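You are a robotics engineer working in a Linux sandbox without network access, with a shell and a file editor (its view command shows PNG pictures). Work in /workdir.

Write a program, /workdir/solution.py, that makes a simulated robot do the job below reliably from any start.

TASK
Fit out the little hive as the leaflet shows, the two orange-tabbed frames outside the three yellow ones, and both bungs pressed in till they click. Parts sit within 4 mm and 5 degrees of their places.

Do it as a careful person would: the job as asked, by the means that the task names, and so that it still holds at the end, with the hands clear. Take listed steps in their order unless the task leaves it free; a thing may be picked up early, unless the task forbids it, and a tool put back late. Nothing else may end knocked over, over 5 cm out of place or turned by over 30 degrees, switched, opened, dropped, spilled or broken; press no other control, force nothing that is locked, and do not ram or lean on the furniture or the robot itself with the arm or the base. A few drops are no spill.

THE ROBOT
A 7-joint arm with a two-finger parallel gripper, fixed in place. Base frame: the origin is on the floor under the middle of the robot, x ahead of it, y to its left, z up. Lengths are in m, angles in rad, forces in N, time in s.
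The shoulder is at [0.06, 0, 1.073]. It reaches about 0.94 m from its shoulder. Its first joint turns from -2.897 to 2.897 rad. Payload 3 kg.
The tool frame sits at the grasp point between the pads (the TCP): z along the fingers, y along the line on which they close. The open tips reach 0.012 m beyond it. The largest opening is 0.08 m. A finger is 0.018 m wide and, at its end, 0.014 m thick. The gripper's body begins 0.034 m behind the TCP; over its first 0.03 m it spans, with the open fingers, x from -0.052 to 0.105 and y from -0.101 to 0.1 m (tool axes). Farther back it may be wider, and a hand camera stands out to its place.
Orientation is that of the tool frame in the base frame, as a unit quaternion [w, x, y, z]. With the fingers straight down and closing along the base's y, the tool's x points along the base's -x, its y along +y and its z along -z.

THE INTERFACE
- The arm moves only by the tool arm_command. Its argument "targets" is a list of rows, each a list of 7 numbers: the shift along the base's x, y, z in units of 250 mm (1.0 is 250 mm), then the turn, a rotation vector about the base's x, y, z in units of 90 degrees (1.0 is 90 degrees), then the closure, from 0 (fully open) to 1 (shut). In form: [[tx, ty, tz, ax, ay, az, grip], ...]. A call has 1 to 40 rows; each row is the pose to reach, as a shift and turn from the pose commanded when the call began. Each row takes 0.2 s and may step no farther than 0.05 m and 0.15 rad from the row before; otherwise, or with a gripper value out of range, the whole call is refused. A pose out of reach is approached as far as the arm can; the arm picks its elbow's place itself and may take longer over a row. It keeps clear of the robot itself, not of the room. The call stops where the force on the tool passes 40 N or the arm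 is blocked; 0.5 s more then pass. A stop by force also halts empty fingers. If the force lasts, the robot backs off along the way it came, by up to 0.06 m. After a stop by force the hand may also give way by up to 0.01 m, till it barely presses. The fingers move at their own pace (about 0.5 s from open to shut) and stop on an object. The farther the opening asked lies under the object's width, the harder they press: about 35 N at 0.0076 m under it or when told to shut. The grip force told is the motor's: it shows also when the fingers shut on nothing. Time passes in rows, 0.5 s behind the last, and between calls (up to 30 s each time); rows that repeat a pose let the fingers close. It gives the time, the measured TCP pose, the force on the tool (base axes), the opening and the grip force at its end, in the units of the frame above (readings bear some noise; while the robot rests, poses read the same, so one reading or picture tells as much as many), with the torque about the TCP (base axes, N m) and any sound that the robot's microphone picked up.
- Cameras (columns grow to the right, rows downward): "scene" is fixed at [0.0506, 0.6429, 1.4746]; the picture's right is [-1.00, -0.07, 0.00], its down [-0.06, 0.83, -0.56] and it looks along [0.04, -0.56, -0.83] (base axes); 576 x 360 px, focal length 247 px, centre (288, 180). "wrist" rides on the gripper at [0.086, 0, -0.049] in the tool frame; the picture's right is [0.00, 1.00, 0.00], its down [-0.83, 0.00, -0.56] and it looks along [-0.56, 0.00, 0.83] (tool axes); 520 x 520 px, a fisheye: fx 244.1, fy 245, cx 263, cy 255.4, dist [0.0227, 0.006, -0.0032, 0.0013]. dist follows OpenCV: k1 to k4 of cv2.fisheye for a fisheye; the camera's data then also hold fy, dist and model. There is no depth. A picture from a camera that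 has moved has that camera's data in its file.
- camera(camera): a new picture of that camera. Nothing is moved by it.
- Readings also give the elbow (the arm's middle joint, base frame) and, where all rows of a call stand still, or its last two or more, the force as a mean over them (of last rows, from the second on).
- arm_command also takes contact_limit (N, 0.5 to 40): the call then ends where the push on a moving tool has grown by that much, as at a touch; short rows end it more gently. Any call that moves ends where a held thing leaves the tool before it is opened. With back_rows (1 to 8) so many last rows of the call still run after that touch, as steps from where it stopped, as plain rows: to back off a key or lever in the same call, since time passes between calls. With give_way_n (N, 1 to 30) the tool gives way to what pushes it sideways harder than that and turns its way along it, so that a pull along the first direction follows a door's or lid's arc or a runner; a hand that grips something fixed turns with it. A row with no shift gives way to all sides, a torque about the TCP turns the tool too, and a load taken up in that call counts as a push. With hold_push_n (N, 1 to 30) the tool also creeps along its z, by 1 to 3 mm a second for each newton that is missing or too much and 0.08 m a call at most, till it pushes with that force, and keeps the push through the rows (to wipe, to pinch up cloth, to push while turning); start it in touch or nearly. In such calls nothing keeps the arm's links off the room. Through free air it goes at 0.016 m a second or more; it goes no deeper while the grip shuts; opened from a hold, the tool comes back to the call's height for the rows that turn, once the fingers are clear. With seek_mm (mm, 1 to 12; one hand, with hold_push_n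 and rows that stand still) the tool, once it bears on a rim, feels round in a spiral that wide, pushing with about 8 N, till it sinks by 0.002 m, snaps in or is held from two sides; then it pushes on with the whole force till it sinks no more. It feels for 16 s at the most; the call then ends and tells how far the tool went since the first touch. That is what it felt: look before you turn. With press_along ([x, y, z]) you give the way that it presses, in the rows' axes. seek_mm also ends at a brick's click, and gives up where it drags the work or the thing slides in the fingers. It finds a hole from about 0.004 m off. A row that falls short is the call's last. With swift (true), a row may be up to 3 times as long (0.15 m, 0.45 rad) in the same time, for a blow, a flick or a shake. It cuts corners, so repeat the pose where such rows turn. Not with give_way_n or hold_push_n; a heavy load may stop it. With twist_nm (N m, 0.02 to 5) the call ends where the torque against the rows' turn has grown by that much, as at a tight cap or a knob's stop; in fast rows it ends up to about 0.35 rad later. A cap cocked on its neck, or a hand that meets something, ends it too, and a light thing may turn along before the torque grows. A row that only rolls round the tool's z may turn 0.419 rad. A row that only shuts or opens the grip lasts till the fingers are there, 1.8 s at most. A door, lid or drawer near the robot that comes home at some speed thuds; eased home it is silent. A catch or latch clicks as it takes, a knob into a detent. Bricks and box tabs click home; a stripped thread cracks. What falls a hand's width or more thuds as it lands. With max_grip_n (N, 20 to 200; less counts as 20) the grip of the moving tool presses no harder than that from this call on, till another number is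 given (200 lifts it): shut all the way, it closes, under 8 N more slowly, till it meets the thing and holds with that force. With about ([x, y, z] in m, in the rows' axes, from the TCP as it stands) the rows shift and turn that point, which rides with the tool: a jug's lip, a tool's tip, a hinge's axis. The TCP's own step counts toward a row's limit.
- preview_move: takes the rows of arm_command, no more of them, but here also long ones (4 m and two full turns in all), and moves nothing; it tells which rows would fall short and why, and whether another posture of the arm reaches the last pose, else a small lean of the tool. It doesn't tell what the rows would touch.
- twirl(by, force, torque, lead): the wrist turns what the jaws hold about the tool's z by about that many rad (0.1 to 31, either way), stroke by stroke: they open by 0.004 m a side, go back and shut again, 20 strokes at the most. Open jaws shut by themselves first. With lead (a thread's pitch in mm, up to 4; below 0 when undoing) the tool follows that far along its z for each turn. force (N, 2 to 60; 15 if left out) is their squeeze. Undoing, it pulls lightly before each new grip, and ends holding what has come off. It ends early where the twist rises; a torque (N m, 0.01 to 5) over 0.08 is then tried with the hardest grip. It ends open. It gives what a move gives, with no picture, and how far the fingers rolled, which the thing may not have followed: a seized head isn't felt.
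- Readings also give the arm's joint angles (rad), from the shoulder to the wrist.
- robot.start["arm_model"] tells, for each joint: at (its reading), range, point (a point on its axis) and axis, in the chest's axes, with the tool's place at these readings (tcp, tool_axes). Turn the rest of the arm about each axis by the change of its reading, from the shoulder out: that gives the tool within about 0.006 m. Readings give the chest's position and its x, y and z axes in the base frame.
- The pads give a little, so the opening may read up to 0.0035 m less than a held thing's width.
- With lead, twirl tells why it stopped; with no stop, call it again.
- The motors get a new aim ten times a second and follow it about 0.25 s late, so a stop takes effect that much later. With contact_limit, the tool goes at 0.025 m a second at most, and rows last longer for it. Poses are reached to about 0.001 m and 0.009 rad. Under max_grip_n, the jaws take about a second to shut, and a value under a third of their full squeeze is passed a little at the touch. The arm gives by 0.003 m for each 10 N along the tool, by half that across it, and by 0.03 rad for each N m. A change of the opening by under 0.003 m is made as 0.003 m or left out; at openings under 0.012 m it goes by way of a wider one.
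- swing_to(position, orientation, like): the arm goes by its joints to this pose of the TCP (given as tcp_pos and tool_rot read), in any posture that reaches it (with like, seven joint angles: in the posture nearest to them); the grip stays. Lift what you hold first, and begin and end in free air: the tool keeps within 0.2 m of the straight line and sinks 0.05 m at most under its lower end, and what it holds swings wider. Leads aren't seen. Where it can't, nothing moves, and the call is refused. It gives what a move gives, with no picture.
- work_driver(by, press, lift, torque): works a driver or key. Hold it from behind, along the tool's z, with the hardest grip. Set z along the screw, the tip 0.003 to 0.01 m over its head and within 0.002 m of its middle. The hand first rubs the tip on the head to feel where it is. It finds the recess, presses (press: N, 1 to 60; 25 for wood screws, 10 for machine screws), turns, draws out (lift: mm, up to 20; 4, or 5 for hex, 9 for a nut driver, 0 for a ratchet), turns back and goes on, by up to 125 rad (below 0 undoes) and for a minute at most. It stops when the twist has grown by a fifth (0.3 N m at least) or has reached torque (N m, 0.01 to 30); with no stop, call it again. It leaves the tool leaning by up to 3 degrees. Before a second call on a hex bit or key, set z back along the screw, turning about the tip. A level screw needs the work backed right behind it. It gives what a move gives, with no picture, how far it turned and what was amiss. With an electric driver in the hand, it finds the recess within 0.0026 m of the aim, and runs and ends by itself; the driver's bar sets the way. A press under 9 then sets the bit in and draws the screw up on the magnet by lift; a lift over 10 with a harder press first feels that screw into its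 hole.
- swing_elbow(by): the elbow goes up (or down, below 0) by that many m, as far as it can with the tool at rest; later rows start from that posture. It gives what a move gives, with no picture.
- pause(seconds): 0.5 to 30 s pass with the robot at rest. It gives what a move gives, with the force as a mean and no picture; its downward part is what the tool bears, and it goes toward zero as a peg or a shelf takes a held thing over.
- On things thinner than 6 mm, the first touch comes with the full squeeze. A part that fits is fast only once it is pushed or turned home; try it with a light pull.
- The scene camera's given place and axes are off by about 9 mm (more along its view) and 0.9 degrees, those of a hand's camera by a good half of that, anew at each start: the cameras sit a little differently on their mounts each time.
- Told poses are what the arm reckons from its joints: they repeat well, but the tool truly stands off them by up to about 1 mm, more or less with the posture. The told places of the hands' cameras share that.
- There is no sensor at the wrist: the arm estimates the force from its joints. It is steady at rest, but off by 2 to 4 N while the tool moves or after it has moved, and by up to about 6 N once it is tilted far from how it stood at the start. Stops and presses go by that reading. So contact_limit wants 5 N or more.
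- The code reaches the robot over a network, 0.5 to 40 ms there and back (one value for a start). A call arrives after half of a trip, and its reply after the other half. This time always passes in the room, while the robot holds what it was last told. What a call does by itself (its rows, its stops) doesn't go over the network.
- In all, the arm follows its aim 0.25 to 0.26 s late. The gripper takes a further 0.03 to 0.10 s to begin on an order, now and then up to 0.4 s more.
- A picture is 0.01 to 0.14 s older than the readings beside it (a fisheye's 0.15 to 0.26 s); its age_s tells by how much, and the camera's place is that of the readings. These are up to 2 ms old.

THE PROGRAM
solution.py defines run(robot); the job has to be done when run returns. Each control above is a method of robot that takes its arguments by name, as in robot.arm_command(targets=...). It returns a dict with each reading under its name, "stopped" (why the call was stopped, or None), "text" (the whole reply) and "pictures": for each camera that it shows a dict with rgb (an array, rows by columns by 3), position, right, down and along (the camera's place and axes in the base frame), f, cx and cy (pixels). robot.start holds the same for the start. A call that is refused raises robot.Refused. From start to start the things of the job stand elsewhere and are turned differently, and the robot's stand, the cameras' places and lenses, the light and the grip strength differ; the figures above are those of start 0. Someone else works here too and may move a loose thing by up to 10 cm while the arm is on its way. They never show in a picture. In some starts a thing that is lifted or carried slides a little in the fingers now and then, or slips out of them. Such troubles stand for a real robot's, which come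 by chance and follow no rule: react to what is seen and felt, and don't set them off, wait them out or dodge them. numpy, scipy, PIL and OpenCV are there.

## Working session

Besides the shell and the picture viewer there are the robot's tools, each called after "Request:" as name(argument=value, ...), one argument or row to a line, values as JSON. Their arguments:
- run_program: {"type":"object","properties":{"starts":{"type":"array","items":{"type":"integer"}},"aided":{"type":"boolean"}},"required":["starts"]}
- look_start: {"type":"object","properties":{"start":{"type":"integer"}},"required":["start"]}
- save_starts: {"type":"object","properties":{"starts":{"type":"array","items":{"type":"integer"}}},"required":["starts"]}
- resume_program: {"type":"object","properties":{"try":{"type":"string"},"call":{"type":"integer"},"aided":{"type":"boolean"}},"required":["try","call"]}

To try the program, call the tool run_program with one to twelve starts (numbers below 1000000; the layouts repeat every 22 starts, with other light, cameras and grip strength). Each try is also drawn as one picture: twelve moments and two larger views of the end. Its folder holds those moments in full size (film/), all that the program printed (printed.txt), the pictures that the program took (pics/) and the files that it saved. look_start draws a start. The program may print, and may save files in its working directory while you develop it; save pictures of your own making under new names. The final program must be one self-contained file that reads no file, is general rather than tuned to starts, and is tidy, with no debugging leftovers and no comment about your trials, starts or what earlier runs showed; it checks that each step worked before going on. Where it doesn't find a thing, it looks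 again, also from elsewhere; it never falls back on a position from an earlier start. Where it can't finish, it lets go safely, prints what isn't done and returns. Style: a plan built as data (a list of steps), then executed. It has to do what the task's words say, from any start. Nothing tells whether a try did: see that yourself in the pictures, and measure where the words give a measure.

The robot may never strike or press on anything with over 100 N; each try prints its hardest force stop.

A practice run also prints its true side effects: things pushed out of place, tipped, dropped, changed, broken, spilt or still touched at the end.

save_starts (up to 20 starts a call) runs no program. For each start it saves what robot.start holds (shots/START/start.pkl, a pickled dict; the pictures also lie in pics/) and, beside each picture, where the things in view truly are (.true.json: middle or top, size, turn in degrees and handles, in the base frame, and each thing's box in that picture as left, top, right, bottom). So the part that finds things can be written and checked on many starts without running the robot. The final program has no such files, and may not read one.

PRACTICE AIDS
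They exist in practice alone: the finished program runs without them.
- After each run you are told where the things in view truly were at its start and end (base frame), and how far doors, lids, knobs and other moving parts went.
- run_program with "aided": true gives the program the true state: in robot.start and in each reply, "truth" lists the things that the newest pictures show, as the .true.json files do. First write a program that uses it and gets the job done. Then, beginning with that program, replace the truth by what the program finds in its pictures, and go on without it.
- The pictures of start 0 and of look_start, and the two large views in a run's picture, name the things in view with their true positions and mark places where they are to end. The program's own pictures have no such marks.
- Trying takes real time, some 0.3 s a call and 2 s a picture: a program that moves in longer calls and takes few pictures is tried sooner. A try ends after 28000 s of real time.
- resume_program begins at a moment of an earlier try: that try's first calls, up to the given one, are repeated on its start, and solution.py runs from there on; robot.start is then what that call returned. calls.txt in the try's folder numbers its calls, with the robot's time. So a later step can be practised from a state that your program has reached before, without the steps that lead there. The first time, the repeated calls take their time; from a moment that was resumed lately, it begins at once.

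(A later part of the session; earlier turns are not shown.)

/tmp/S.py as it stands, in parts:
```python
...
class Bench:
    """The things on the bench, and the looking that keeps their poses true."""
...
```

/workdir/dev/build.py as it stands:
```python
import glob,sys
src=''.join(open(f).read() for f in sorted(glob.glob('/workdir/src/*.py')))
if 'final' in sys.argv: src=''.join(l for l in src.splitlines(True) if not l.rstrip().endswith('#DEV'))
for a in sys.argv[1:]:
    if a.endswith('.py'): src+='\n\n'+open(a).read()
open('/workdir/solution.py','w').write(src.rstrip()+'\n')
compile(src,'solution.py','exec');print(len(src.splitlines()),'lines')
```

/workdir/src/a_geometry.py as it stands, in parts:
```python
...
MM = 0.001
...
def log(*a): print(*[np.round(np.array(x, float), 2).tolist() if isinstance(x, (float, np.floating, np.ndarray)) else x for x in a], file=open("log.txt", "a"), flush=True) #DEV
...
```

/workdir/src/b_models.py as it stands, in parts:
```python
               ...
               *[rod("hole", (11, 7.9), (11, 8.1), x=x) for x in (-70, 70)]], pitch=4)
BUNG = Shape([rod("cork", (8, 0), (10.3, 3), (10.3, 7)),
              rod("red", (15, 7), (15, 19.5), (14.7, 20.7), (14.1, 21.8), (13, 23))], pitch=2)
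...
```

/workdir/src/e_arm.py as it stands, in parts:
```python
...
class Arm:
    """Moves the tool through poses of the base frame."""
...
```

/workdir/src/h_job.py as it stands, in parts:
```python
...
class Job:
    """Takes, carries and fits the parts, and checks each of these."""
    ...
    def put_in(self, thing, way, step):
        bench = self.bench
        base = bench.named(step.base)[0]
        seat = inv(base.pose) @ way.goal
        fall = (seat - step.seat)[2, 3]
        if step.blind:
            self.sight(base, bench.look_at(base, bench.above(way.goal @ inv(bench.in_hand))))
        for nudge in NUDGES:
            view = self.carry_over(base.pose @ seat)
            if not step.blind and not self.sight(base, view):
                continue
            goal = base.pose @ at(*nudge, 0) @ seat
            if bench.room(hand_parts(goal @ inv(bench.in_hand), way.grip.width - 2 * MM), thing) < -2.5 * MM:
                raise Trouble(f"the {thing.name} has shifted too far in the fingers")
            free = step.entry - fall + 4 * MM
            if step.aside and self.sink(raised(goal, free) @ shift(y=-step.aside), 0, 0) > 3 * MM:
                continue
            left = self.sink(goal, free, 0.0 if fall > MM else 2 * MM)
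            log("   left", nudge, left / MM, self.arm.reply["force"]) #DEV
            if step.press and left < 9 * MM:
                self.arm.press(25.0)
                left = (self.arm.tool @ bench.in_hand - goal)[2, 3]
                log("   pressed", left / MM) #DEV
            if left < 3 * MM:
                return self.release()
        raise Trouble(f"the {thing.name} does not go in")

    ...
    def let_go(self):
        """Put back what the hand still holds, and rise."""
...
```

View /workdir/dev/m.png

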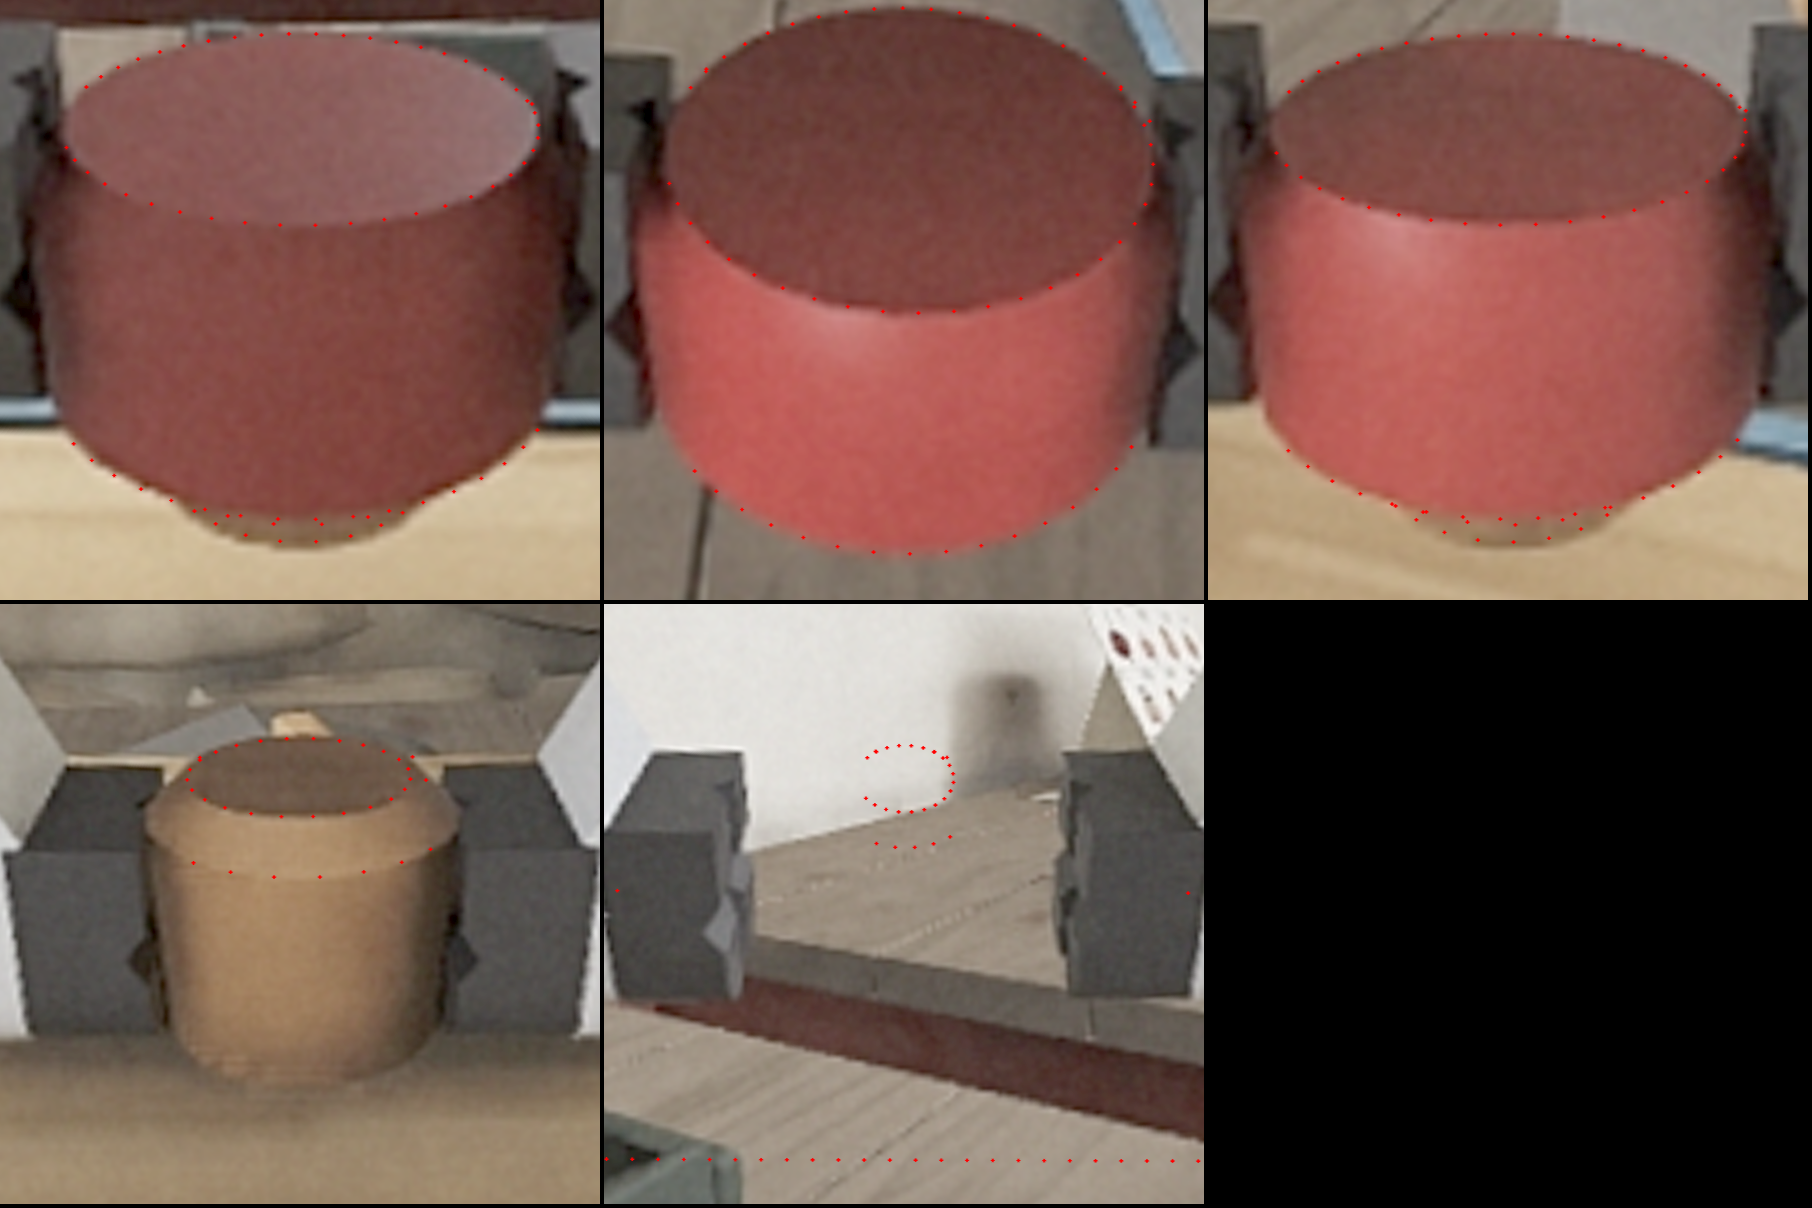

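```bash
cd /workdir; sed -i 's/rod("cork", (8, 0), (10.3, 3), (10.3, 7))/rod("cork", (8.8, 0), (10.3, 2), (10.3, 7))/' src/b_models.py
sed -i 's/if step.press and left < 9 \* MM:/if step.press and left < 10 * MM:/' src/h_job.py
cat > dev/x_data.py <<'E'
import json, pickle
_look = Bench.look
def _look2(b):
    cam = b.arm.robot.camera
    got = {}
    class R:
        def camera(s, camera):
            got.update(cam(camera=camera)); return got
    real, b.arm.robot = b.arm.robot, R()
    try: v = _look(b)
    finally: b.arm.robot = real
    tr = got.get("truth") or []
    tr = tr["things"] if isinstance(tr, dict) and "things" in tr else tr
    print(json.dumps(dict(t=got.get("time_s"), opening=v.opening, held=b.held and b.held.name, truth=tr, things=[(t.name, t.pose.round(5).tolist(), t.fitted) for t in b.things])), file=open("looks.jsonl", "a"))
    return v
Bench.look = _look2
_arun = Arm.run
def _arun2(a, poses, **o):
    t0, p0 = a.reply["time_s"], a.tool[:3, 3]
    ok = _arun(a, poses, **o)
    if not ok and "left the tool" in a.reply["stopped"]:
        log("  SLIP call began", t0, "ended", a.reply["time_s"], p0 / MM, a.tool[:3, 3] / MM, a.opening / MM, repr(a.reply["text"][-200:]))
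    return ok
Arm.run = _arun2
_do = Job.do
def _do2(j, todo):
    try: _do(j, todo)
    except Trouble as t:
        print("GAVE UP", todo[0].words, t); log("GAVE UP", t)
        j.let_go()
        j.bad = getattr(j, "bad", 0) + 1
        if j.bad > 2: raise
Job.do = _do2
ATTEMPTS = 5
E
python3 dev/build.py dev/x_data.py
```

```text
1665 lines
```

Request:
run_program(
  starts=[1,2,3,4,5,6,8,9,10,11,12,13],
  aided=true,
)

```text
start 1: the program ran to its end; ended at 1540 s after 746 calls; force stops 0; side effects: none; picture: runs/016_start1/film.png
truly, at the start (base frame, m): hive box middle [0.711, 0.224, 0.805], turned -88.0 degrees; full comb frame middle [0.705, -0.124, 0.797], turned -90.0 degrees; wax sheet frame middle [0.705, -0.01, 0.797], turned -90.0 degrees; wax sheet frame middle [0.705, -0.086, 0.797], turned -90.0 degrees; wax sheet frame middle [0.705, -0.2, 0.797], turned -90.0 degrees; full comb frame middle [0.705, -0.162, 0.797], turned -90.0 degrees; queen excluder grid middle [0.705, -0.048, 0.794], turned -90.0 degrees; green feeder middle [0.525, -0.04, 0.766], turned -90.0 degrees; cork float middle [0.582, -0.214, 0.763], turned 106.0 degrees; entrance gate middle [0.557, 0.034, 0.752], turned -26.0 degrees; crown board middle [0.516, 0.54, 0.754], turned -82.0 degrees; hive roof middle [0.703, 0.519, 0.777], turned -87.0 degrees; red bung middle [0.478, 0.221, 0.751], turned 95.0 degrees; red bung middle [0.675, 0.042, 0.751], turned -69.0 degrees
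truly, at the end (base frame, m): hive box middle [0.662, 0.261, 0.805], turned -161.0 degrees; wax sheet frame middle [0.727, 0.267, 0.813], turned -161.0 degrees; full comb frame middle [0.755, 0.277, 0.813], turned 19.0 degrees; entrance gate middle [0.639, 0.325, 0.787], turned -161.0 degrees; crown board middle [0.667, 0.245, 0.876], turned 19.0 degrees; hive roof middle [0.701, 0.51, 0.777], turned -86.0 degrees; red bung middle [0.478, 0.221, 0.751], turned 95.0 degrees; hive leaflet middle [0.937, 0.498, 0.873], turned -95.0 degrees
first bung pressed in: the hand met something on its way to the bung
first bung pressed in: the hand met something on its way to the bung
first bung pressed in: the hand met something on its way to the bung
first bung pressed in: the hand met something on its way to the bung
first bung pressed in: the hand met something on its way to the bung
GAVE UP first bung pressed in no success in 5 attempts
second bung pressed in: the hand met something on its way to the bung
second bung pressed in: the hand met something on its way to the bung
second bung pressed in: the hand met something on its way to the bung
second bung pressed in: the hand met something on its way to the bung
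second bung pressed in: the hand met something on its way to the bung
GAVE UP second bung pressed in no success in 5 attempts
roof on top: the roof does not go in
roof on top: the roof does not go in
roof on top: the roof does not go in
roof on top: the roof does not go in
roof on top: the roof does not go in
GAVE UP roof on top no success in 5 attempts
Stopped: no success in 5 attempts.  Not done: roof on top.

start 2: the program ran to its end; ended at 1493 s after 705 calls; force stops 0; side effects: none; picture: runs/016_start2/film.png
truly, at the start (base frame, m): hive box middle [0.78, 0.138, 0.805], turned 30.0 degrees; full comb frame middle [0.805, -0.174, 0.797], turned -90.0 degrees; wax sheet frame middle [0.805, -0.06, 0.797], turned -90.0 degrees; wax sheet frame middle [0.805, -0.136, 0.797], turned -90.0 degrees; wax sheet frame middle [0.805, -0.25, 0.797], turned -90.0 degrees; full comb frame middle [0.805, -0.212, 0.797], turned -90.0 degrees; queen excluder grid middle [0.805, -0.098, 0.794], turned -90.0 degrees; green feeder middle [0.635, -0.081, 0.766], turned 153.0 degrees; cork float middle [0.679, -0.246, 0.763], turned 30.0 degrees; entrance gate middle [0.573, 0.249, 0.752], turned 166.0 degrees; crown board middle [0.599, 0.505, 0.754], turned -89.0 degrees; hive roof middle [0.806, 0.483, 0.777], turned -102.0 degrees; red bung middle [0.541, -0.023, 0.751], turned 3.0 degrees; red bung middle [0.579, -0.192, 0.751], turned -128.0 degrees
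truly, at the end (base frame, m): hive box middle [0.783, 0.14, 0.805], turned 30.0 degrees; entrance gate middle [0.816, 0.082, 0.787], turned 30.0 degrees; crown board middle [0.775, 0.155, 0.876], turned -150.0 degrees; hive roof middle [0.735, 0.421, 0.777], turned -101.0 degrees; red bung middle [0.714, 0.12, 0.874], turned -97.0 degrees; hive leaflet middle [1.075, 0.326, 0.873], turned -82.0 degrees
roof on top: the roof does not go in
roof on top: the roof does not go in
roof on top: the roof does not go in
roof on top: the roof does not go in
GAVE UP roof on top no success in 5 attempts
The hive is fitted out.

start 3: the program ran to its end; ended at 1444 s after 744 calls; force stops 1, the hardest at 40 N; side effects: none; picture: runs/016_start3/film.png
truly, at the start (base frame, m): hive box middle [0.751, 0.115, 0.805], turned 8.0 degrees; full comb frame middle [0.755, -0.174, 0.797], turned -90.0 degrees; wax sheet frame middle [0.755, -0.06, 0.797], turned -90.0 degrees; wax sheet frame middle [0.755, -0.136, 0.797], turned -90.0 degrees; wax sheet frame middle [0.755, -0.25, 0.797], turned -90.0 degrees; full comb frame middle [0.755, -0.212, 0.797], turned -90.0 degrees; queen excluder grid middle [0.755, -0.098, 0.794], turned -90.0 degrees; green feeder middle [0.63, -0.141, 0.766], turned 35.0 degrees; cork float middle [0.535, -0.27, 0.763], turned -157.0 degrees; entrance gate middle [0.539, 0.174, 0.752], turned -11.0 degrees; crown board middle [0.555, 0.471, 0.754], turned 77.0 degrees; hive roof middle [0.746, 0.448, 0.777], turned -91.0 degrees; red bung middle [0.482, 0.064, 0.751], turned -96.0 degrees; red bung middle [0.532, -0.025, 0.751], turned -148.0 degrees
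truly, at the end (base frame, m): hive box middle [0.752, 0.116, 0.805], turned 8.0 degrees; entrance gate middle [0.761, 0.049, 0.787], turned 8.0 degrees; crown board middle [0.749, 0.131, 0.876], turned 8.0 degrees; hive roof middle [0.741, 0.45, 0.777], turned -91.0 degrees; red bung middle [0.68, 0.121, 0.875], turned -89.0 degrees; red bung middle [0.819, 0.141, 0.875], turned -140.0 degrees; hive leaflet middle [0.977, 0.456, 0.873], turned -94.0 degrees
roof on top: the roof does not go in
roof on top: the roof does not go in
roof on top: the roof does not go in
roof on top: the roof does not go in
roof on top: the roof does not go in
GAVE UP roof on top no success in 5 attempts
The hive is fitted out.

start 4: the program ran to its end; ended at 1237 s after 636 calls; force stops 0; side effects: none; picture: runs/016_start4/film.png
truly, at the start (base frame, m): hive box middle [0.686, 0.118, 0.805], turned 177.0 degrees; full comb frame middle [0.705, -0.124, 0.797], turned -90.0 degrees; wax sheet frame middle [0.705, -0.01, 0.797], turned -90.0 degrees; wax sheet frame middle [0.705, -0.086, 0.797], turned -90.0 degrees; wax sheet frame middle [0.705, -0.2, 0.797], turned -90.0 degrees; full comb frame middle [0.705, -0.162, 0.797], turned -90.0 degrees; queen excluder grid middle [0.705, -0.048, 0.794], turned -90.0 degrees; green feeder middle [0.553, -0.052, 0.766], turned 117.0 degrees; cork float middle [0.549, -0.153, 0.763], turned 121.0 degrees; entrance gate middle [0.502, 0.275, 0.752], turned 12.0 degrees; crown board middle [0.512, 0.481, 0.754], turned -94.0 degrees; hive roof middle [0.713, 0.544, 0.777], turned -76.0 degrees; red bung middle [0.656, 0.273, 0.751], turned 111.0 degrees; red bung middle [0.595, 0.285, 0.751], turned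 163.0 degrees
truly, at the end (base frame, m): hive box middle [0.683, 0.116, 0.805], turned 178.0 degrees; crown board middle [0.683, 0.1, 0.876], turned -2.0 degrees; hive roof middle [0.66, 0.499, 0.777], turned -75.0 degrees; red bung middle [0.614, 0.103, 0.874], turned -71.0 degrees; red bung middle [0.753, 0.097, 0.875], turned -19.0 degrees; hive leaflet middle [0.978, 0.372, 0.873], turned -97.0 degrees
roof on top: the roof does not go in
roof on top: the roof does not go in
roof on top: the roof does not go in
roof on top: the roof does not go in
GAVE UP roof on top no success in 5 attempts
The hive is fitted out.

start 5: the program ran to its end; ended at 648 s after 306 calls; force stops 0; side effects: none; picture: runs/016_start5/film.png
truly, at the start (base frame, m): hive box middle [0.673, 0.308, 0.805], turned -90.0 degrees; full comb frame middle [0.705, -0.024, 0.797], turned -90.0 degrees; wax sheet frame middle [0.705, 0.09, 0.797], turned -90.0 degrees; wax sheet frame middle [0.705, 0.014, 0.797], turned -90.0 degrees; wax sheet frame middle [0.705, -0.1, 0.797], turned -90.0 degrees; full comb frame middle [0.705, -0.062, 0.797], turned -90.0 degrees; queen excluder grid middle [0.705, 0.052, 0.794], turned -90.0 degrees; green feeder middle [0.572, -0.105, 0.766], turned -164.0 degrees; cork float middle [0.592, 0.117, 0.763], turned -144.0 degrees; entrance gate middle [0.517, 0.139, 0.749], turned -112.0 degrees; crown board middle [0.51, 0.597, 0.754], turned 83.0 degrees; hive roof middle [0.719, 0.619, 0.777], turned -97.0 degrees; red bung middle [0.471, 0.025, 0.751], turned -23.0 degrees; red bung middle [0.448, 0.298, 0.751], turned 22.0 degrees
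truly, at the end (base frame, m): hive box middle [0.674, 0.307, 0.805], turned -90.0 degrees; entrance gate middle [0.606, 0.307, 0.787], turned -90.0 degrees; crown board middle [0.691, 0.308, 0.876], turned -90.0 degrees; hive roof middle [0.719, 0.619, 0.777], turned -97.0 degrees; red bung middle [0.691, 0.238, 0.875], turned -113.0 degrees; red bung middle [0.69, 0.378, 0.875], turned -67.0 degrees; hive leaflet middle [0.985, 0.457, 0.873], turned -94.0 degrees
roof on top: the hand met something on its way to the roof
roof on top: the hand met something on its way to the roof
roof on top: the hand met something on its way to the roof
roof on top: the hand met something on its way to the roof
roof on top: the hand met something on its way to the roof
GAVE UP roof on top no success in 5 attempts
The hive is fitted out.

start 6: the program ran to its end; ended at 1490 s after 697 calls; force stops 0; side effects: none; picture: runs/016_start6/film.png
truly, at the start (base frame, m): hive box middle [0.695, 0.145, 0.805], turned -164.0 degrees; full comb frame middle [0.705, -0.124, 0.797], turned -90.0 degrees; wax sheet frame middle [0.705, -0.01, 0.797], turned -90.0 degrees; wax sheet frame middle [0.705, -0.086, 0.797], turned -90.0 degrees; wax sheet frame middle [0.705, -0.2, 0.797], turned -90.0 degrees; full comb frame middle [0.705, -0.162, 0.797], turned -90.0 degrees; queen excluder grid middle [0.705, -0.048, 0.794], turned -90.0 degrees; green feeder middle [0.533, -0.055, 0.766], turned -174.0 degrees; cork float middle [0.58, -0.19, 0.763], turned -42.0 degrees; entrance gate middle [0.441, 0.146, 0.752], turned -11.0 degrees; crown board middle [0.505, 0.589, 0.754], turned 89.0 degrees; hive roof middle [0.713, 0.496, 0.777], turned 74.0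 degrees; red bung middle [0.49, 0.394, 0.751], turned -1.0 degrees; red bung middle [0.515, 0.342, 0.751], turned 4.0 degrees
truly, at the end (base frame, m): hive box middle [0.692, 0.143, 0.805], turned -164.0 degrees; entrance gate middle [0.674, 0.208, 0.787], turned -164.0 degrees; crown board middle [0.695, 0.128, 0.876], turned -164.0 degrees; hive roof middle [0.707, 0.485, 0.777], turned 73.0 degrees; red bung middle [0.762, 0.147, 0.875], turned -165.0 degrees; red bung middle [0.628, 0.109, 0.874], turned -160.0 degrees; hive leaflet middle [0.958, 0.497, 0.873], turned -89.0 degrees
roof on top: the roof does not go in
roof on top: the roof does not go in
roof on top: the roof does not go in
roof on top: the roof does not go in
roof on top: the roof does not go in
GAVE UP roof on top no success in 5 attempts
The hive is fitted out.

start 8: the program ran to its end; ended at 1106 s after 523 calls; force stops 0; side effects: none; picture: runs/016_start8/film.png
truly, at the start (base frame, m): hive box middle [0.788, 0.199, 0.805], turned -88.0 degrees; full comb frame middle [0.755, -0.124, 0.797], turned -90.0 degrees; wax sheet frame middle [0.755, -0.01, 0.797], turned -90.0 degrees; wax sheet frame middle [0.755, -0.086, 0.797], turned -90.0 degrees; wax sheet frame middle [0.755, -0.2, 0.797], turned -90.0 degrees; full comb frame middle [0.755, -0.162, 0.797], turned -90.0 degrees; queen excluder grid middle [0.755, -0.048, 0.794], turned -90.0 degrees; green feeder middle [0.644, -0.185, 0.766], turned -177.0 degrees; cork float middle [0.874, -0.314, 0.763], turned 21.0 degrees; entrance gate middle [0.59, 0.131, 0.752], turned -127.0 degrees; crown board middle [0.536, 0.39, 0.754], turned 84.0 degrees; hive roof middle [0.72, 0.547,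 0.777], turned -92.0 degrees; red bung middle [0.589, 0.024, 0.751], turned -83.0 degrees; red bung middle [0.598, -0.054, 0.751], turned -111.0 degrees
truly, at the end (base frame, m): hive box middle [0.788, 0.198, 0.805], turned -88.0 degrees; entrance gate middle [0.72, 0.196, 0.787], turned -88.0 degrees; crown board middle [0.804, 0.199, 0.876], turned -88.0 degrees; hive roof middle [0.674, 0.479, 0.777], turned -89.0 degrees; red bung middle [0.807, 0.129, 0.875], turned -171.0 degrees; red bung middle [0.802, 0.269, 0.874], turned 160.0 degrees; hive leaflet middle [1.017, 0.333, 0.873], turned -90.0 degrees
roof on top: the roof does not go in
roof on top: stopped in row 7: the held thing left the tool; the commanded pose is now the measured one
roof on top: stopped in row 4: the held thing left the tool; the commanded pose is now the measured one
roof on top: the roof does not go in
GAVE UP roof on top no success in 5 attempts
The hive is fitted out.

start 9: the program ran to its end; ended at 996 s after 459 calls; force stops 1, the hardest at 40 N; side effects: none; picture: runs/016_start9/film.png
truly, at the start (base frame, m): hive box middle [0.716, 0.305, 0.805], turned 80.0 degrees; full comb frame middle [0.705, -0.024, 0.797], turned -90.0 degrees; wax sheet frame middle [0.705, 0.09, 0.797], turned -90.0 degrees; wax sheet frame middle [0.705, 0.014, 0.797], turned -90.0 degrees; wax sheet frame middle [0.705, -0.1, 0.797], turned -90.0 degrees; full comb frame middle [0.705, -0.062, 0.797], turned -90.0 degrees; queen excluder grid middle [0.705, 0.052, 0.794], turned -90.0 degrees; green feeder middle [0.528, 0.02, 0.766], turned -93.0 degrees; cork float middle [0.561, -0.092, 0.763], turned -165.0 degrees; entrance gate middle [0.51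, 0.361, 0.752], turned -47.0 degrees; crown board middle [0.503, 0.571, 0.754], turned -86.0 degrees; hive roof middle [0.708, 0.617, 0.777], turned -78.0 degrees; red bung middle [0.565, 0.191, 0.751], turned -31.0 degrees; red bung middle [0.51, 0.118, 0.751], turned -80.0 degrees
truly, at the end (base frame, m): hive box middle [0.716, 0.307, 0.805], turned 80.0 degrees; crown board middle [0.701, 0.31, 0.876], turned -100.0 degrees; hive roof middle [0.585, 0.582, 0.777], turned -77.0 degrees; red bung middle [0.713, 0.379, 0.874], turned 49.0 degrees; hive leaflet middle [0.957, 0.58, 0.873], turned -84.0 degrees
roof on top: the roof is not where it was
roof on top: the roof does not go in
roof on top: the roof does not go in
GAVE UP roof on top no success in 5 attempts
The hive is fitted out.

start 10: the program ran to its end; ended at 1233 s after 615 calls; force stops 0; side effects: none; picture: runs/016_start10/film.png
truly, at the start (base frame, m): hive box middle [0.687, 0.232, 0.805], turned -127.0 degrees; full comb frame middle [0.705, -0.074, 0.797], turned -90.0 degrees; wax sheet frame middle [0.705, 0.04, 0.797], turned -90.0 degrees; wax sheet frame middle [0.705, -0.036, 0.797], turned -90.0 degrees; wax sheet frame middle [0.705, -0.15, 0.797], turned -90.0 degrees; full comb frame middle [0.705, -0.112, 0.797], turned -90.0 degrees; queen excluder grid middle [0.705, 0.002, 0.794], turned -90.0 degrees; green feeder middle [0.513, 0.032, 0.766], turned 103.0 degrees; cork float middle [0.569, -0.07, 0.763], turned 33.0 degrees; entrance gate middle [0.432, 0.153, 0.752], turned 123.0 degrees; crown board middle [0.499, 0.544, 0.754], turned -89.0 degrees; hive roof middle [0.713, 0.55, 0.777], turned -81.0 degrees; red bung middle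 [0.503, 0.383, 0.751], turned -56.0 degrees; red bung middle [0.501, 0.315, 0.751], turned -105.0 degrees
truly, at the end (base frame, m): hive box middle [0.687, 0.23, 0.805], turned -127.0 degrees; queen excluder grid middle [0.705, 0.002, 0.794], turned -90.0 degrees; entrance gate middle [0.414, 0.149, 0.737], turned 91.0 degrees; crown board middle [0.7, 0.221, 0.876], turned 53.0 degrees; hive roof middle [0.658, 0.5, 0.777], turned -81.0 degrees; red bung middle [0.743, 0.277, 0.874], turned 176.0 degrees; red bung middle [0.658, 0.165, 0.874], turned 129.0 degrees; hive leaflet middle [0.985, 0.411, 0.873], turned -85.0 degrees
GAVE UP grid beside the frames there is no way to bring the grid to its place
gate in front of the entrance: something is in the way of the gate
GAVE UP gate in front of the entrance the gate is not to be seen
roof on top: the roof does not go in
roof on top: the roof does not go in
roof on top: the roof does not go in
roof on top: the roof does not go in
GAVE UP roof on top no success in 5 attempts
Stopped: no success in 5 attempts.  Not done: roof on top.

start 11: the program ran to its end; ended at 353 s after 149 calls; force stops 0; side effects: none; picture: runs/016_start11/film.png
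truly, at the start (base frame, m): hive box middle [0.812, 0.218, 0.805], turned 8.0 degrees; full comb frame middle [0.805, -0.024, 0.797], turned -90.0 degrees; wax sheet frame middle [0.805, 0.09, 0.797], turned -90.0 degrees; wax sheet frame middle [0.805, 0.014, 0.797], turned -90.0 degrees; wax sheet frame middle [0.805, -0.1, 0.797], turned -90.0 degrees; full comb frame middle [0.805, -0.062, 0.797], turned -90.0 degrees; queen excluder grid middle [0.805, 0.052, 0.794], turned -90.0 degrees; green feeder middle [0.863, -0.196, 0.766], turned 116.0 degrees; cork float middle [0.609, -0.144, 0.763], turned 152.0 degrees; entrance gate middle [0.631, 0.057, 0.752], turned -140.0 degrees; crown board middle [0.602, 0.635, 0.754], turned -90.0 degrees; hive roof middle [0.777, 0.545, 0.777], turned -90.0 degrees; red bung middle [0.616, 0.325, 0.751], turned 52.0 degrees; red bung middle [0.586, 0.256, 0.751], turned -143.0 degrees
truly, at the end (base frame, m): hive box middle [0.812, 0.219, 0.805], turned 8.0 degrees; full comb frame middle [0.727, 0.218, 0.879], turned 8.0 degrees; wax sheet frame middle [0.805, 0.09, 0.797], turned -90.0 degrees; wax sheet frame middle [0.805, 0.014, 0.797], turned -90.0 degrees; wax sheet frame middle [0.805, -0.1, 0.797], turned -90.0 degrees; full comb frame middle [0.805, -0.062, 0.797], turned -90.0 degrees; queen excluder grid middle [0.805, 0.052, 0.794], turned -90.0 degrees; green feeder middle [0.863, -0.196, 0.766], turned 116.0 degrees; cork float middle [0.609, -0.144, 0.763], turned 152.0 degrees; entrance gate middle [0.631, 0.057, 0.752], turned -140.0 degrees; crown board middle [0.602, 0.635, 0.754], turned -90.0 degrees; hive roof middle [0.777, 0.545, 0.777], turned -90.0 degrees; red bung middle [0.616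, 0.325, 0.751], turned 52.0 degrees; red bung middle [0.586, 0.256, 0.751], turned -143.0 degrees
orange frame in slot 1: stopped in row 22: the held thing left the tool; the commanded pose is now the measured one
GAVE UP orange frame in slot 1 the orange frame is not to be seen
orange frame in slot 5: the orange frame is not to be seen
GAVE UP orange frame in slot 5 the orange frame is not to be seen
GAVE UP yellow frame in slot 2 there is no way to bring the yellow frame to its place
Stopped: there is no way to bring the yellow frame to its place.  Not done: yellow frame in slot 2; yellow frame in slot 3; yellow frame in slot 4; grid beside the frames; feeder behind the grid; float in the feeder; gate in front of the entrance; crown board on the hive; first bung pressed in; second bung pressed in; roof on top.

start 12: the program ran to its end; ended at 1355 s after 677 calls; force stops 0; side effects: none; picture: runs/016_start12/film.png
truly, at the start (base frame, m): hive box middle [0.779, 0.223, 0.805], turned 94.0 degrees; full comb frame middle [0.755, -0.074, 0.797], turned -90.0 degrees; wax sheet frame middle [0.755, 0.04, 0.797], turned -90.0 degrees; wax sheet frame middle [0.755, -0.036, 0.797], turned -90.0 degrees; wax sheet frame middle [0.755, -0.15, 0.797], turned -90.0 degrees; full comb frame middle [0.755, -0.112, 0.797], turned -90.0 degrees; queen excluder grid middle [0.755, 0.002, 0.794], turned -90.0 degrees; green feeder middle [0.609, 0.084, 0.766], turned 21.0 degrees; cork float middle [0.586, -0.056, 0.763], turned 67.0 degrees; entrance gate middle [0.492, 0.143, 0.749], turned -2.0 degrees; crown board middle [0.574, 0.568, 0.754], turned 86.0 degrees; hive roof middle [0.764, 0.51, 0.777], turned -96.0 degrees; red bung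 middle [0.579, 0.207, 0.751], turned -78.0 degrees; red bung middle [0.58, 0.267, 0.751], turned 165.0 degrees
truly, at the end (base frame, m): hive box middle [0.741, 0.22, 0.805], turned 93.0 degrees; crown board middle [0.725, 0.219, 0.876], turned 94.0 degrees; hive roof middle [0.679, 0.513, 0.777], turned -95.0 degrees; red bung middle [0.729, 0.149, 0.874], turned 16.0 degrees; red bung middle [0.72, 0.288, 0.874], turned 123.0 degrees; hive leaflet middle [1.011, 0.438, 0.873], turned -82.0 degrees
yellow frame in slot 4: the yellow frame slipped out of the fingers
grid beside the frames: stopped in row 4: the held thing left the tool; the commanded pose is now the measured one
grid beside the frames: stopped in row 4: the held thing left the tool; the commanded pose is now the measured one
roof on top: the roof does not go in
roof on top: the roof does not go in
roof on top: the roof does not go in
roof on top: the roof does not go in
GAVE UP roof on top no success in 5 attempts
The hive is fitted out.

start 13: the program ran to its end; ended at 1371 s after 676 calls; force stops 0; side effects: none; picture: runs/016_start13/film.png
truly, at the start (base frame, m): hive box middle [0.683, 0.132, 0.805], turned 7.0 degrees; full comb frame middle [0.705, -0.124, 0.797], turned -90.0 degrees; wax sheet frame middle [0.705, -0.01, 0.797], turned -90.0 degrees; wax sheet frame middle [0.705, -0.086, 0.797], turned -90.0 degrees; wax sheet frame middle [0.705, -0.2, 0.797], turned -90.0 degrees; full comb frame middle [0.705, -0.162, 0.797], turned -90.0 degrees; queen excluder grid middle [0.705, -0.048, 0.794], turned -90.0 degrees; green feeder middle [0.593, -0.262, 0.766], turned -2.0 degrees; cork float middle [0.517, -0.048, 0.763], turned -107.0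 degrees; entrance gate middle [0.452, 0.159, 0.752], turned 45.0 degrees; crown board middle [0.568, 0.62, 0.754], turned 92.0 degrees; hive roof middle [0.715, 0.366, 0.777], turned 6.0 degrees; red bung middle [0.473, 0.269, 0.751], turned -59.0 degrees; red bung middle [0.465, 0.389, 0.751], turned 129.0 degrees
truly, at the end (base frame, m): hive box middle [0.684, 0.133, 0.805], turned 7.0 degrees; entrance gate middle [0.692, 0.066, 0.787], turned 7.0 degrees; crown board middle [0.681, 0.149, 0.876], turned 7.0 degrees; hive roof middle [0.719, 0.364, 0.777], turned 7.0 degrees; red bung middle [0.611, 0.141, 0.875], turned -52.0 degrees; red bung middle [0.75, 0.158, 0.875], turned 136.0 degrees; hive leaflet middle [0.993, 0.418, 0.873], turned -90.0 degrees
roof on top: the roof does not go in
roof on top: the roof does not go in
roof on top: the roof does not go in
roof on top: the roof does not go in
roof on top: the roof does not go in
GAVE UP roof on top no success in 5 attempts
The hive is fitted out.
```

```bash
cd /workdir; short(){ sed -E 's/stopped in row ([0-9]+): the force on the tool changed.*as the tool got/touch \1/; s/: the held thing left the tool; the commanded pose is now the measured one/ LEFT/' | grep -v -E '^(tcp_pos|tool_rot|force|wrist_t|gripper_w|grip_f|joint|elbow|chest|time_s)' | cut -c1-${1:-150}; }; declare -f short > dev/sh.sh
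sed -n '/== first bung/,$p' runs/016_start3/log.txt | short | head -52; grep -h -i "sound" runs/016_start3/log.txt | head -5 | cut -c1-200
```

```text
== first bung pressed in 630.3
  way bung True False 0.0 46.0 [682.52, 123.36, 862.44]
   confirm bung 0.68 0.94 [0.5, -0.1, 0.0, 0.0, 0.0, 0.0]
   grip 28.9 27.7 [0.0, 0.1, 0.1, -0.3, -0.3, 0.2]
   in hand [0.74, 0.74] [0.9, 0.4, -1.5, 0.2, 0.1, 0.1]
   confirm crown board 0.81 0.32 [-0.9, -0.6, 0.0, 0.0, 0.0, 0.2]
   stop: touch 8 [] [-1.0, 0.4, 1.1]
   left (0, 0) 7.31 [-1.0, 0.4, 1.1]
   stop: stopped in row 4: the force on the tool passed its limit at 40 N (the readings are from after the stop); the commanded pose is now the measur
mean force: [-4.35, -0.01, 9.38]
heard: snap
stops so far: 1, the hardest at 40 N
stopped in row 4: the force on the tool passed its limit at 40 N (the readings are from after the stop); the commanded pose is now the measured one
   pressed 1.11
   confirm crown board 0.8 0.25 [1.3, -0.7, 0.0, 0.0, 0.0, -0.1]
   check 0.75 [-0.1, -0.5, 0.3, -0.1, 0.1, 0.0]
== second bung pressed in 662.9
  way bung True False 0.0 46.0 [821.75, 141.51, 862.44]
   confirm bung 0.67 0.91 [0.6, 0.1, 0.0, 0.0, 0.0, 0.0]
   grip 28.9 28.0 [-0.3, -0.5, 0.2, 0.1, -0.2, 0.3]
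   in hand [0.74, 0.74] [1.3, 0.6, -1.0, 0.0, -0.1, -0.0]
   confirm crown board 0.8 0.37 [-0.4, 0.4, 0.0, 0.0, 0.0, 0.0]
   stop: touch 8 [] [-1.2, -0.3, 0.6]
   left (0, 0) 7.23 [-1.2, -0.3, 0.6]
mean force: [-8.0, -0.85, 20.26]
heard: snap
stops so far: 1, the hardest at 40 N
   pressed 0.43
   confirm crown board 0.73 0.3 [-0.7, -0.2, 0.0, 0.0, 0.0, -0.1]
   check 0.69 [0.1, 0.3, 0.6, 0.2, -0.1, 0.0]
== roof on top 698.6
  way roof True False 20.0 30.0 [751.85, 133.02, 848.44]
   confirm roof 0.62 0.79 [-0.2, 1.4, 0.0, 0.0, 0.0, -0.2]
   grip 15.9 27.9 [-0.4, 0.1, 0.2, -0.1, -0.0, 0.0]
   in hand [0.6, 0.58] [-0.4, 0.4, -0.2, -0.9, 0.2, 0.8]
   confirm hive 0.73 0.46 [-0.3, 3.0, 0.0, 0.0, 0.0, -0.1]
   in hand [0.66, 0.68] [1.3, 0.3, 1.2, 0.9, -0.2, -0.6]
   stop: touch 19 [] [-0.1, -3.1, -3.3]
   left (0, 0) 18.42 [-0.1, -3.1, -3.3]
   in hand [0.68, 0.68] [-0.5, 0.2, 0.2, 0.2, 0.0, -0.1]
   stop: touch 20 [] [-1.9, 0.1, -0.2]
   left (0, 0) 19.66 [-1.9, 0.1, -0.2]
   in hand [0.72, 0.68] [-0.6, 0.8, 0.4, 0.2, 0.2, -0.1]
   stop: touch 20 [] [-0.5, -1.7, -2.8]
   left (0, 1.2) 18.44 [-0.5, -1.7, -2.8]
   in hand [0.75, 0.73] [-1.6, 0.3, 0.5, 0.2, 0.1, 0.0]
   stop: touch 26 [] [-0.8, 1.4, -0.5]
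   left (0, -1.2) 8.54 [-0.8, 1.4, -0.5]
   in hand [0.75, 0.72] [-0.3, 0.5, -0.2, -0.0, 0.1, -0.1]
   stop: touch 24 [] [-1.2, -0.4, -1.4]
   left (1.2, 0) 9.35 [-1.2, -0.4, -1.4]
   in hand [0.75, 0.74] [-0.3, -0.1, 0.5, 0.1, 0.2, -0.0]
```

```bash
cd /workdir; for s in 1 2 3 4 5 6 8 9 10 11 12 13; do echo "s$s roof left: $(sed -n '/== roof/,$p' runs/016_start$s/log.txt | grep '  left' | head -8 | sed -E 's/.*\) ([-0-9.]+) .*/\1/' | tr '\n' ' ')"; done; grep -H SLIP runs/016_start*/log.txt | cut -c1-150; grep -H "in hand" runs/016_start*/log.txt | python3 -c "
import sys,re
from collections import defaultdict
D=defaultdict(list)
for l in sys.stdin:
    s=re.search(r'start(\d+)',l)[1];q,o=eval('['+l.split('in hand')[1].replace('] [','],[')+']')
    if max(map(abs,o[:3]))>2.2 or max(map(abs,o[3:]))>3 or max(q)<0.5: D[s].append((max(q),o))
for s,v in D.items(): print(s,len(v),v[:5])
" | cut -c1-330
```

```text
s1 roof left: 19.99 20.08 20.13 20.23 20.83 19.72 20.74 20.03 
s2 roof left: 20.89 20.71 21.56 8.83 10.84 21.48 21.08 20.46 
s3 roof left: 18.42 19.66 18.44 8.54 9.35 9.68 20.92 8.62 
s4 roof left: 25.13 19.31 19.84 19.7 19.63 20.07 19.73 20.69 
s5 roof left: 
s6 roof left: 12.12 10.45 21.16 11.34 14.81 9.16 21.08 9.04 
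s8 roof left: 8.54 8.22 8.17 14.63 14.56 8.36 14.16 8.49 
s9 roof left: 8.76 8.7 8.42 9.13 8.85 9.99 9.13 20.81 
s10 roof left: 8.99 9.16 9.11 8.84 9.53 8.89 8.76 8.54 
s11 roof left: 
s12 roof left: 9.26 9.34 19.99 9.27 21.18 9.75 20.9 9.12 
s13 roof left: 9.1 8.64 8.77 8.51 8.65 8.74 8.37 8.5 
runs/016_start11/log.txt:  SLIP call began 66.1 ended 70.9 [805.8, -22.2, 841.9] [717.8, 221.1, 983.2] 0.0 '9]\nchest position: [-0.0001, -0.0001, 1.0
runs/016_start12/log.txt:  SLIP call began 239.8 ended 242.0 [763.1, 217.7, 984.2] [763.1, 216.8, 949.6] 0.0 '443]\nchest position: [0.0002, 0.0001, 1
runs/016_start12/log.txt:  SLIP call began 318.6 ended 319.9 [755.7, 2.2, 842.9] [755.0, 3.1, 925.9] 0.0 '411]\nchest position: [0.0002, 0.0001, 1.073
runs/016_start12/log.txt:  SLIP call began 355.4 ended 356.5 [754.7, 4.2, 842.7] [755.0, 3.8, 927.0] 0.0 'est position: [0.0001, 0.0001, 1.0731]\nches
runs/016_start8/log.txt:  SLIP call began 861.7 ended 863.8 [677.2, 479.8, 806.1] [677.3, 479.1, 954.1] 0.0 '967]\nchest position: [-0.0001, 0.0002, 1
runs/016_start8/log.txt:  SLIP call began 929.7 ended 931.4 [672.4, 478.0, 807.0] [672.4, 478.5, 889.8] 0.0 '967]\nchest position: [-0.0001, 0.0002, 1
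1 6 [(0.7, [3.1, 0.1, -0.7, -0.2, 0.7, -0.1]), (0.69, [3.2, -0.1, -2.6, 0.2, -0.8, 0.4]), (0.7, [-3.1, -0.8, -0.7, 1.3, 1.2, -0.1]), (0.83, [-2.9, -0.5, 2.0, -0.4, -0.1, 0.3]), (0.61, [2.7, -0.3, -0.2, 0.5, 0.2, -0.1])]
10 7 [(0.73, [0.4, 0.1, 6.5, -0.1, -0.2, 0.1]), (0.76, [2.8, 0.1, -1.6, 0.3, 0.2, 0.4]), (0.71, [-0.8, -0.3, 9.3, 0.2, -0.1, 0.2]), (0.72, [2.6, 0.1, 0.8, -0.3, -0.0, 0.0]), (0.69, [-0.6, -0.0, 3.4, 0.4, -0.5, 0.1])]
12 10 [(0.76, [2.5, 1.0, -1.5, -0.3, -0.4, -0.1]), (0.71, [2.4, 1.2, -1.6, -0.0, -0.7, 0.0]), (0.71, [2.6, 0.9, 5.2, -0.2, -0.3, -0.3]), (0.7, [-0.3, 0.2, 2.6, 0.0, -0.7, 0.2]), (0.68, [-3.2, 0.8, 2.9, -0.1, 0.9, -0.1])]
13 1 [(0.57, [-3.1, -0.4, 0.1, 0.2, 0.1, -0.1])]
2 5 [(0.64, [-3.0, 0.3, 0.8, -0.1, 0.0, 0.2]), (0.6, [-2.6, 0.1, 1.4, -0.1, 1.7, -0.5]), (0.76, [0.2, 0.5, 2.4, 0.1, 0.2, 0.2]), (0.58, [-0.8, 0.4, -2.8, -0.8, 0.5, 0.7]), (0.61, [-0.3, -0.3, 2.6, 1.1, -0.4, -0.7])]
3 4 [(0.73, [2.3, 0.5, -1.2, 0.1, 0.1, -0.1]), (0.78, [-2.6, 0.9, 1.4, -0.4, 1.3, 0.0]), (0.83, [-0.4, -0.3, 0.4, 0.6, 3.7, 0.2]), (0.64, [3.5, 0.3, -0.1, -0.1, -0.2, 0.2])]
4 6 [(0.72, [2.3, 0.7, -0.9, 0.0, -0.8, -0.1]), (0.69, [-3.2, 0.7, 1.0, -0.4, 1.6, -0.1]), (0.5, [2.3, 1.0, -0.3, -0.4, 1.3, 0.2]), (0.64, [0.3, -0.2, 3.9, 1.1, 0.3, 0.0]), (0.65, [-0.6, 0.0, 3.3, 0.1, -1.7, -0.5])]
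5 2 [(0.64, [2.4, 0.2, -1.6, 0.4, -0.6, 0.4]), (0.69, [1.7, 0.1, 4.9, 0.1, -0.4, 0.4])]
6 3 [(0.62, [-2.5, -0.1, 0.8, -0.4, 1.6, 0.3]), (0.79, [-3.0, -0.2, 2.0, -0.2, -0.2, 0.2]), (0.56, [1.2, -0.3, -2.5, -0.7, 1.2, 1.6])]
8 5 [(0.68, [-1.2, 0.3, 4.7, 0.3, 0.9, 0.5]), (0.66, [-2.3, 0.2, 1.7, 0.7, 0.8, 0.4]), (0.6, [-4.0, -0.3, 0.2, 0.3, 1.4, -0.1]), (0.57, [0.5, -0.3, 0.5, 0.6, 0.9, -6.4]), (0.73, [0.2, 0.5, 2.4, -0.3, 0.1, 0.0])]
9 2 [(0.68, [-3.9, 0.6, 0.3, -0.8, 1.9, 0.4]), (0.65, [0.8, 0.6, 4.2, -1.9, 0.8, -1.0])]
```

```bash
cd /workdir; . dev/sh.sh; grep -H -E "found again|dragged" runs/016_start*/log.txt | sed 's/runs.016_//; s/.log.txt//' | cut -c1-120 | head -40; echo; sed -n '/== first bung/,$p' runs/016_start1/log.txt | short | head -7; sed -n '/== roof/,$p' runs/016_start5/log.txt | short | head -7;  sed -n '/== grid/,/== crown/p' runs/016_start10/log.txt | short | grep -v -E "confirm|stop" | head -40; head -12 runs/016_start10/log.txt | grep -E "grid|holder|gate"
```

```text
start1:   dragged [-10.6, 22.6, -0.3, -0.1, 0.0, -26.1] [-1.6, -1.1, -0.1] 10.8
start1:   dragged [0.1, 0.1, -0.5, -0.1, 0.2, -1.2] [1.8, -1.0, 0.3] 11.0
start10:   dragged [-1.1, -1.7, -2.3, -0.1, 0.2, 0.7] [2.3, -0.4, 3.9] 16.3
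start12:   found again grid [1.8, -0.4, -83.2, 0.2, -0.0, 0.5]
start12:   found again grid [3.4, 1.4, -84.2, 0.1, -0.1, -1.4]
start12:   dragged [0.9, -0.7, 0.1, -0.1, -0.1, 0.1] [4.2, -0.8, 0.1] 11.0
start12:   dragged [1.1, -2.4, -2.0, -0.1, -0.2, -0.1] [2.8, -2.2, 5.0] 17.5
start2:   dragged [-0.4, -0.2, -1.4, 0.0, -0.1, 0.5] [2.0, 1.4, 6.3] 16.6
start2:   found again hive [-4.9, -3.3, 0.0, 0.0, 0.0, 0.2]
start2:   found again hive [0.0, 0.0, 0.0, 0.0, 0.0, 0.0]
start2:   found again hive [-0.1, 0.0, 0.0, 0.0, 0.0, -0.0]
start4:   dragged [0.4, -1.3, -1.1, -0.3, -0.1, 0.2] [2.4, 1.2, 5.8] 18.0
start6:   found again hive [-2.1, 0.0, 0.0, 0.0, 0.0, -0.2]
start8:   dragged [-0.0, -0.5, 0.0, 0.0, -0.0, 0.1] [0.1, -0.4, -0.3] 15.8
start8:   found again roof [0.6, -3.1, -146.6, 0.1, 0.1, 4.3]
start8:   found again roof [-3.0, 1.5, -82.3, 0.9, 0.6, 179.9]
start9:   dragged [0.0, -9.8, -0.1, 0.8, -0.2, -0.1] [-1.0, 0.1, 3.2] 0.0
start9:   dragged [-0.4, -2.4, -4.2, 0.4, -0.0, 0.0] [1.3, 0.8, 9.2] 16.3
start9:   found again roof [-0.2, -0.9, -4.2, -0.6, 0.5, -179.3]

== first bung pressed in 606.8
  way bung True False 15.0 46.0 [732.99, 267.21, 863.49]
   confirm bung 0.39 0.58 [0.4, 1.4, 0.0, 0.0, 0.0, 0.0]
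   stop: touch 23 [] [0.0, -1.7, 1.5]
  TROUBLE the hand met something on its way to the bung
   confirm bung 0.36 0.64 [-0.1, -0.3, 0.0, 0.0, 0.0, 0.0]
  way bung True False 0.0 46.0 [732.99, 267.21, 863.49]
== roof on top 604.8
  way roof False True 30.95 31.79 [600.0, 600.0, 739.44]
   confirm roof 0.62 0.7 [1.5, -0.8, 0.0, 0.0, 0.0, -0.2]
  TROUBLE the hand met something on its way to the roof
   confirm roof 0.68 0.69 [-1.1, 0.2, 0.0, 0.0, 0.0, -0.1]
  way roof False True 30.95 31.79 [600.0, 600.0, 739.44]
   confirm roof 0.7 0.7 [-0.3, 0.4, 0.0, 0.0, 0.0, 0.0]
== grid beside the frames 258.1
GAVE UP there is no way to bring the grid to its place
== feeder behind the grid 259.6
  way feeder True False 0.0 40.0 [649.87, 155.95, 807.47]
   grip 23.3 39.5 [0.7, 0.4, 0.1, 0.1, 0.2, 0.0]
   in hand [0.66, 0.66] [-1.2, 0.8, 0.4, -0.2, -0.1, -0.3]
   left (0, 0) 27.33 [-0.9, -1.6, 0.5]
   in hand [0.68, 0.68] [0.2, 0.3, -0.1, 0.0, 0.1, 0.1]
   left (0, 0) -0.46 [-0.8, -1.5, 3.3]
   check 0.75 [-0.4, 0.8, -0.3, -0.2, 0.2, 0.1]
== float in the feeder 303.3
  way float True False 0.0 28.0 [648.93, 153.59, 811.47]
   grip 11.0 38.7 [-0.4, -0.1, 0.1, 0.0, -0.1, -0.1]
   in hand [0.75, 0.75] [-2.2, -0.1, 0.6, 0.3, 2.0, 0.1]
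   left (0, 0) -0.35 [-0.8, -3.0, 3.4]
   check 0.71 [-0.7, -1.0, -0.0, -0.3, 1.1, -0.3]
== gate in front of the entrance 338.1
  way gate False False 15.0 67.0 [569.1, -84.25, 743.01]
   grip 50.6 38.9 [0.5, -0.5, -0.3, -0.3, -0.2, -0.1]
   in hand [0.75, 0.75] [-1.2, -0.2, -0.1, 0.0, 0.3, 0.4]
   put down 26.8
  TROUBLE something is in the way of the gate
   in hand [0.68, 0.7] [1.1, 0.2, -0.4, 0.2, -0.4, 0.4]
gate [0.06, 0.06, 0.05, 0.05, 0.05]
gate [0.06, 0.06, 0.05, 0.05, 0.05]
gate [0.07, 0.06, 0.05, 0.05, 0.05]
GAVE UP the gate is not to be seen
== crown board on the hive 487.4
grid [0.26, 0.25, 0.23, 0.22, 0.11]
holder [0.53, 0.19, 0.18, 0.18, 0.14]
gate [0.69, 0.39, 0.35, 0.24, 0.23]
```

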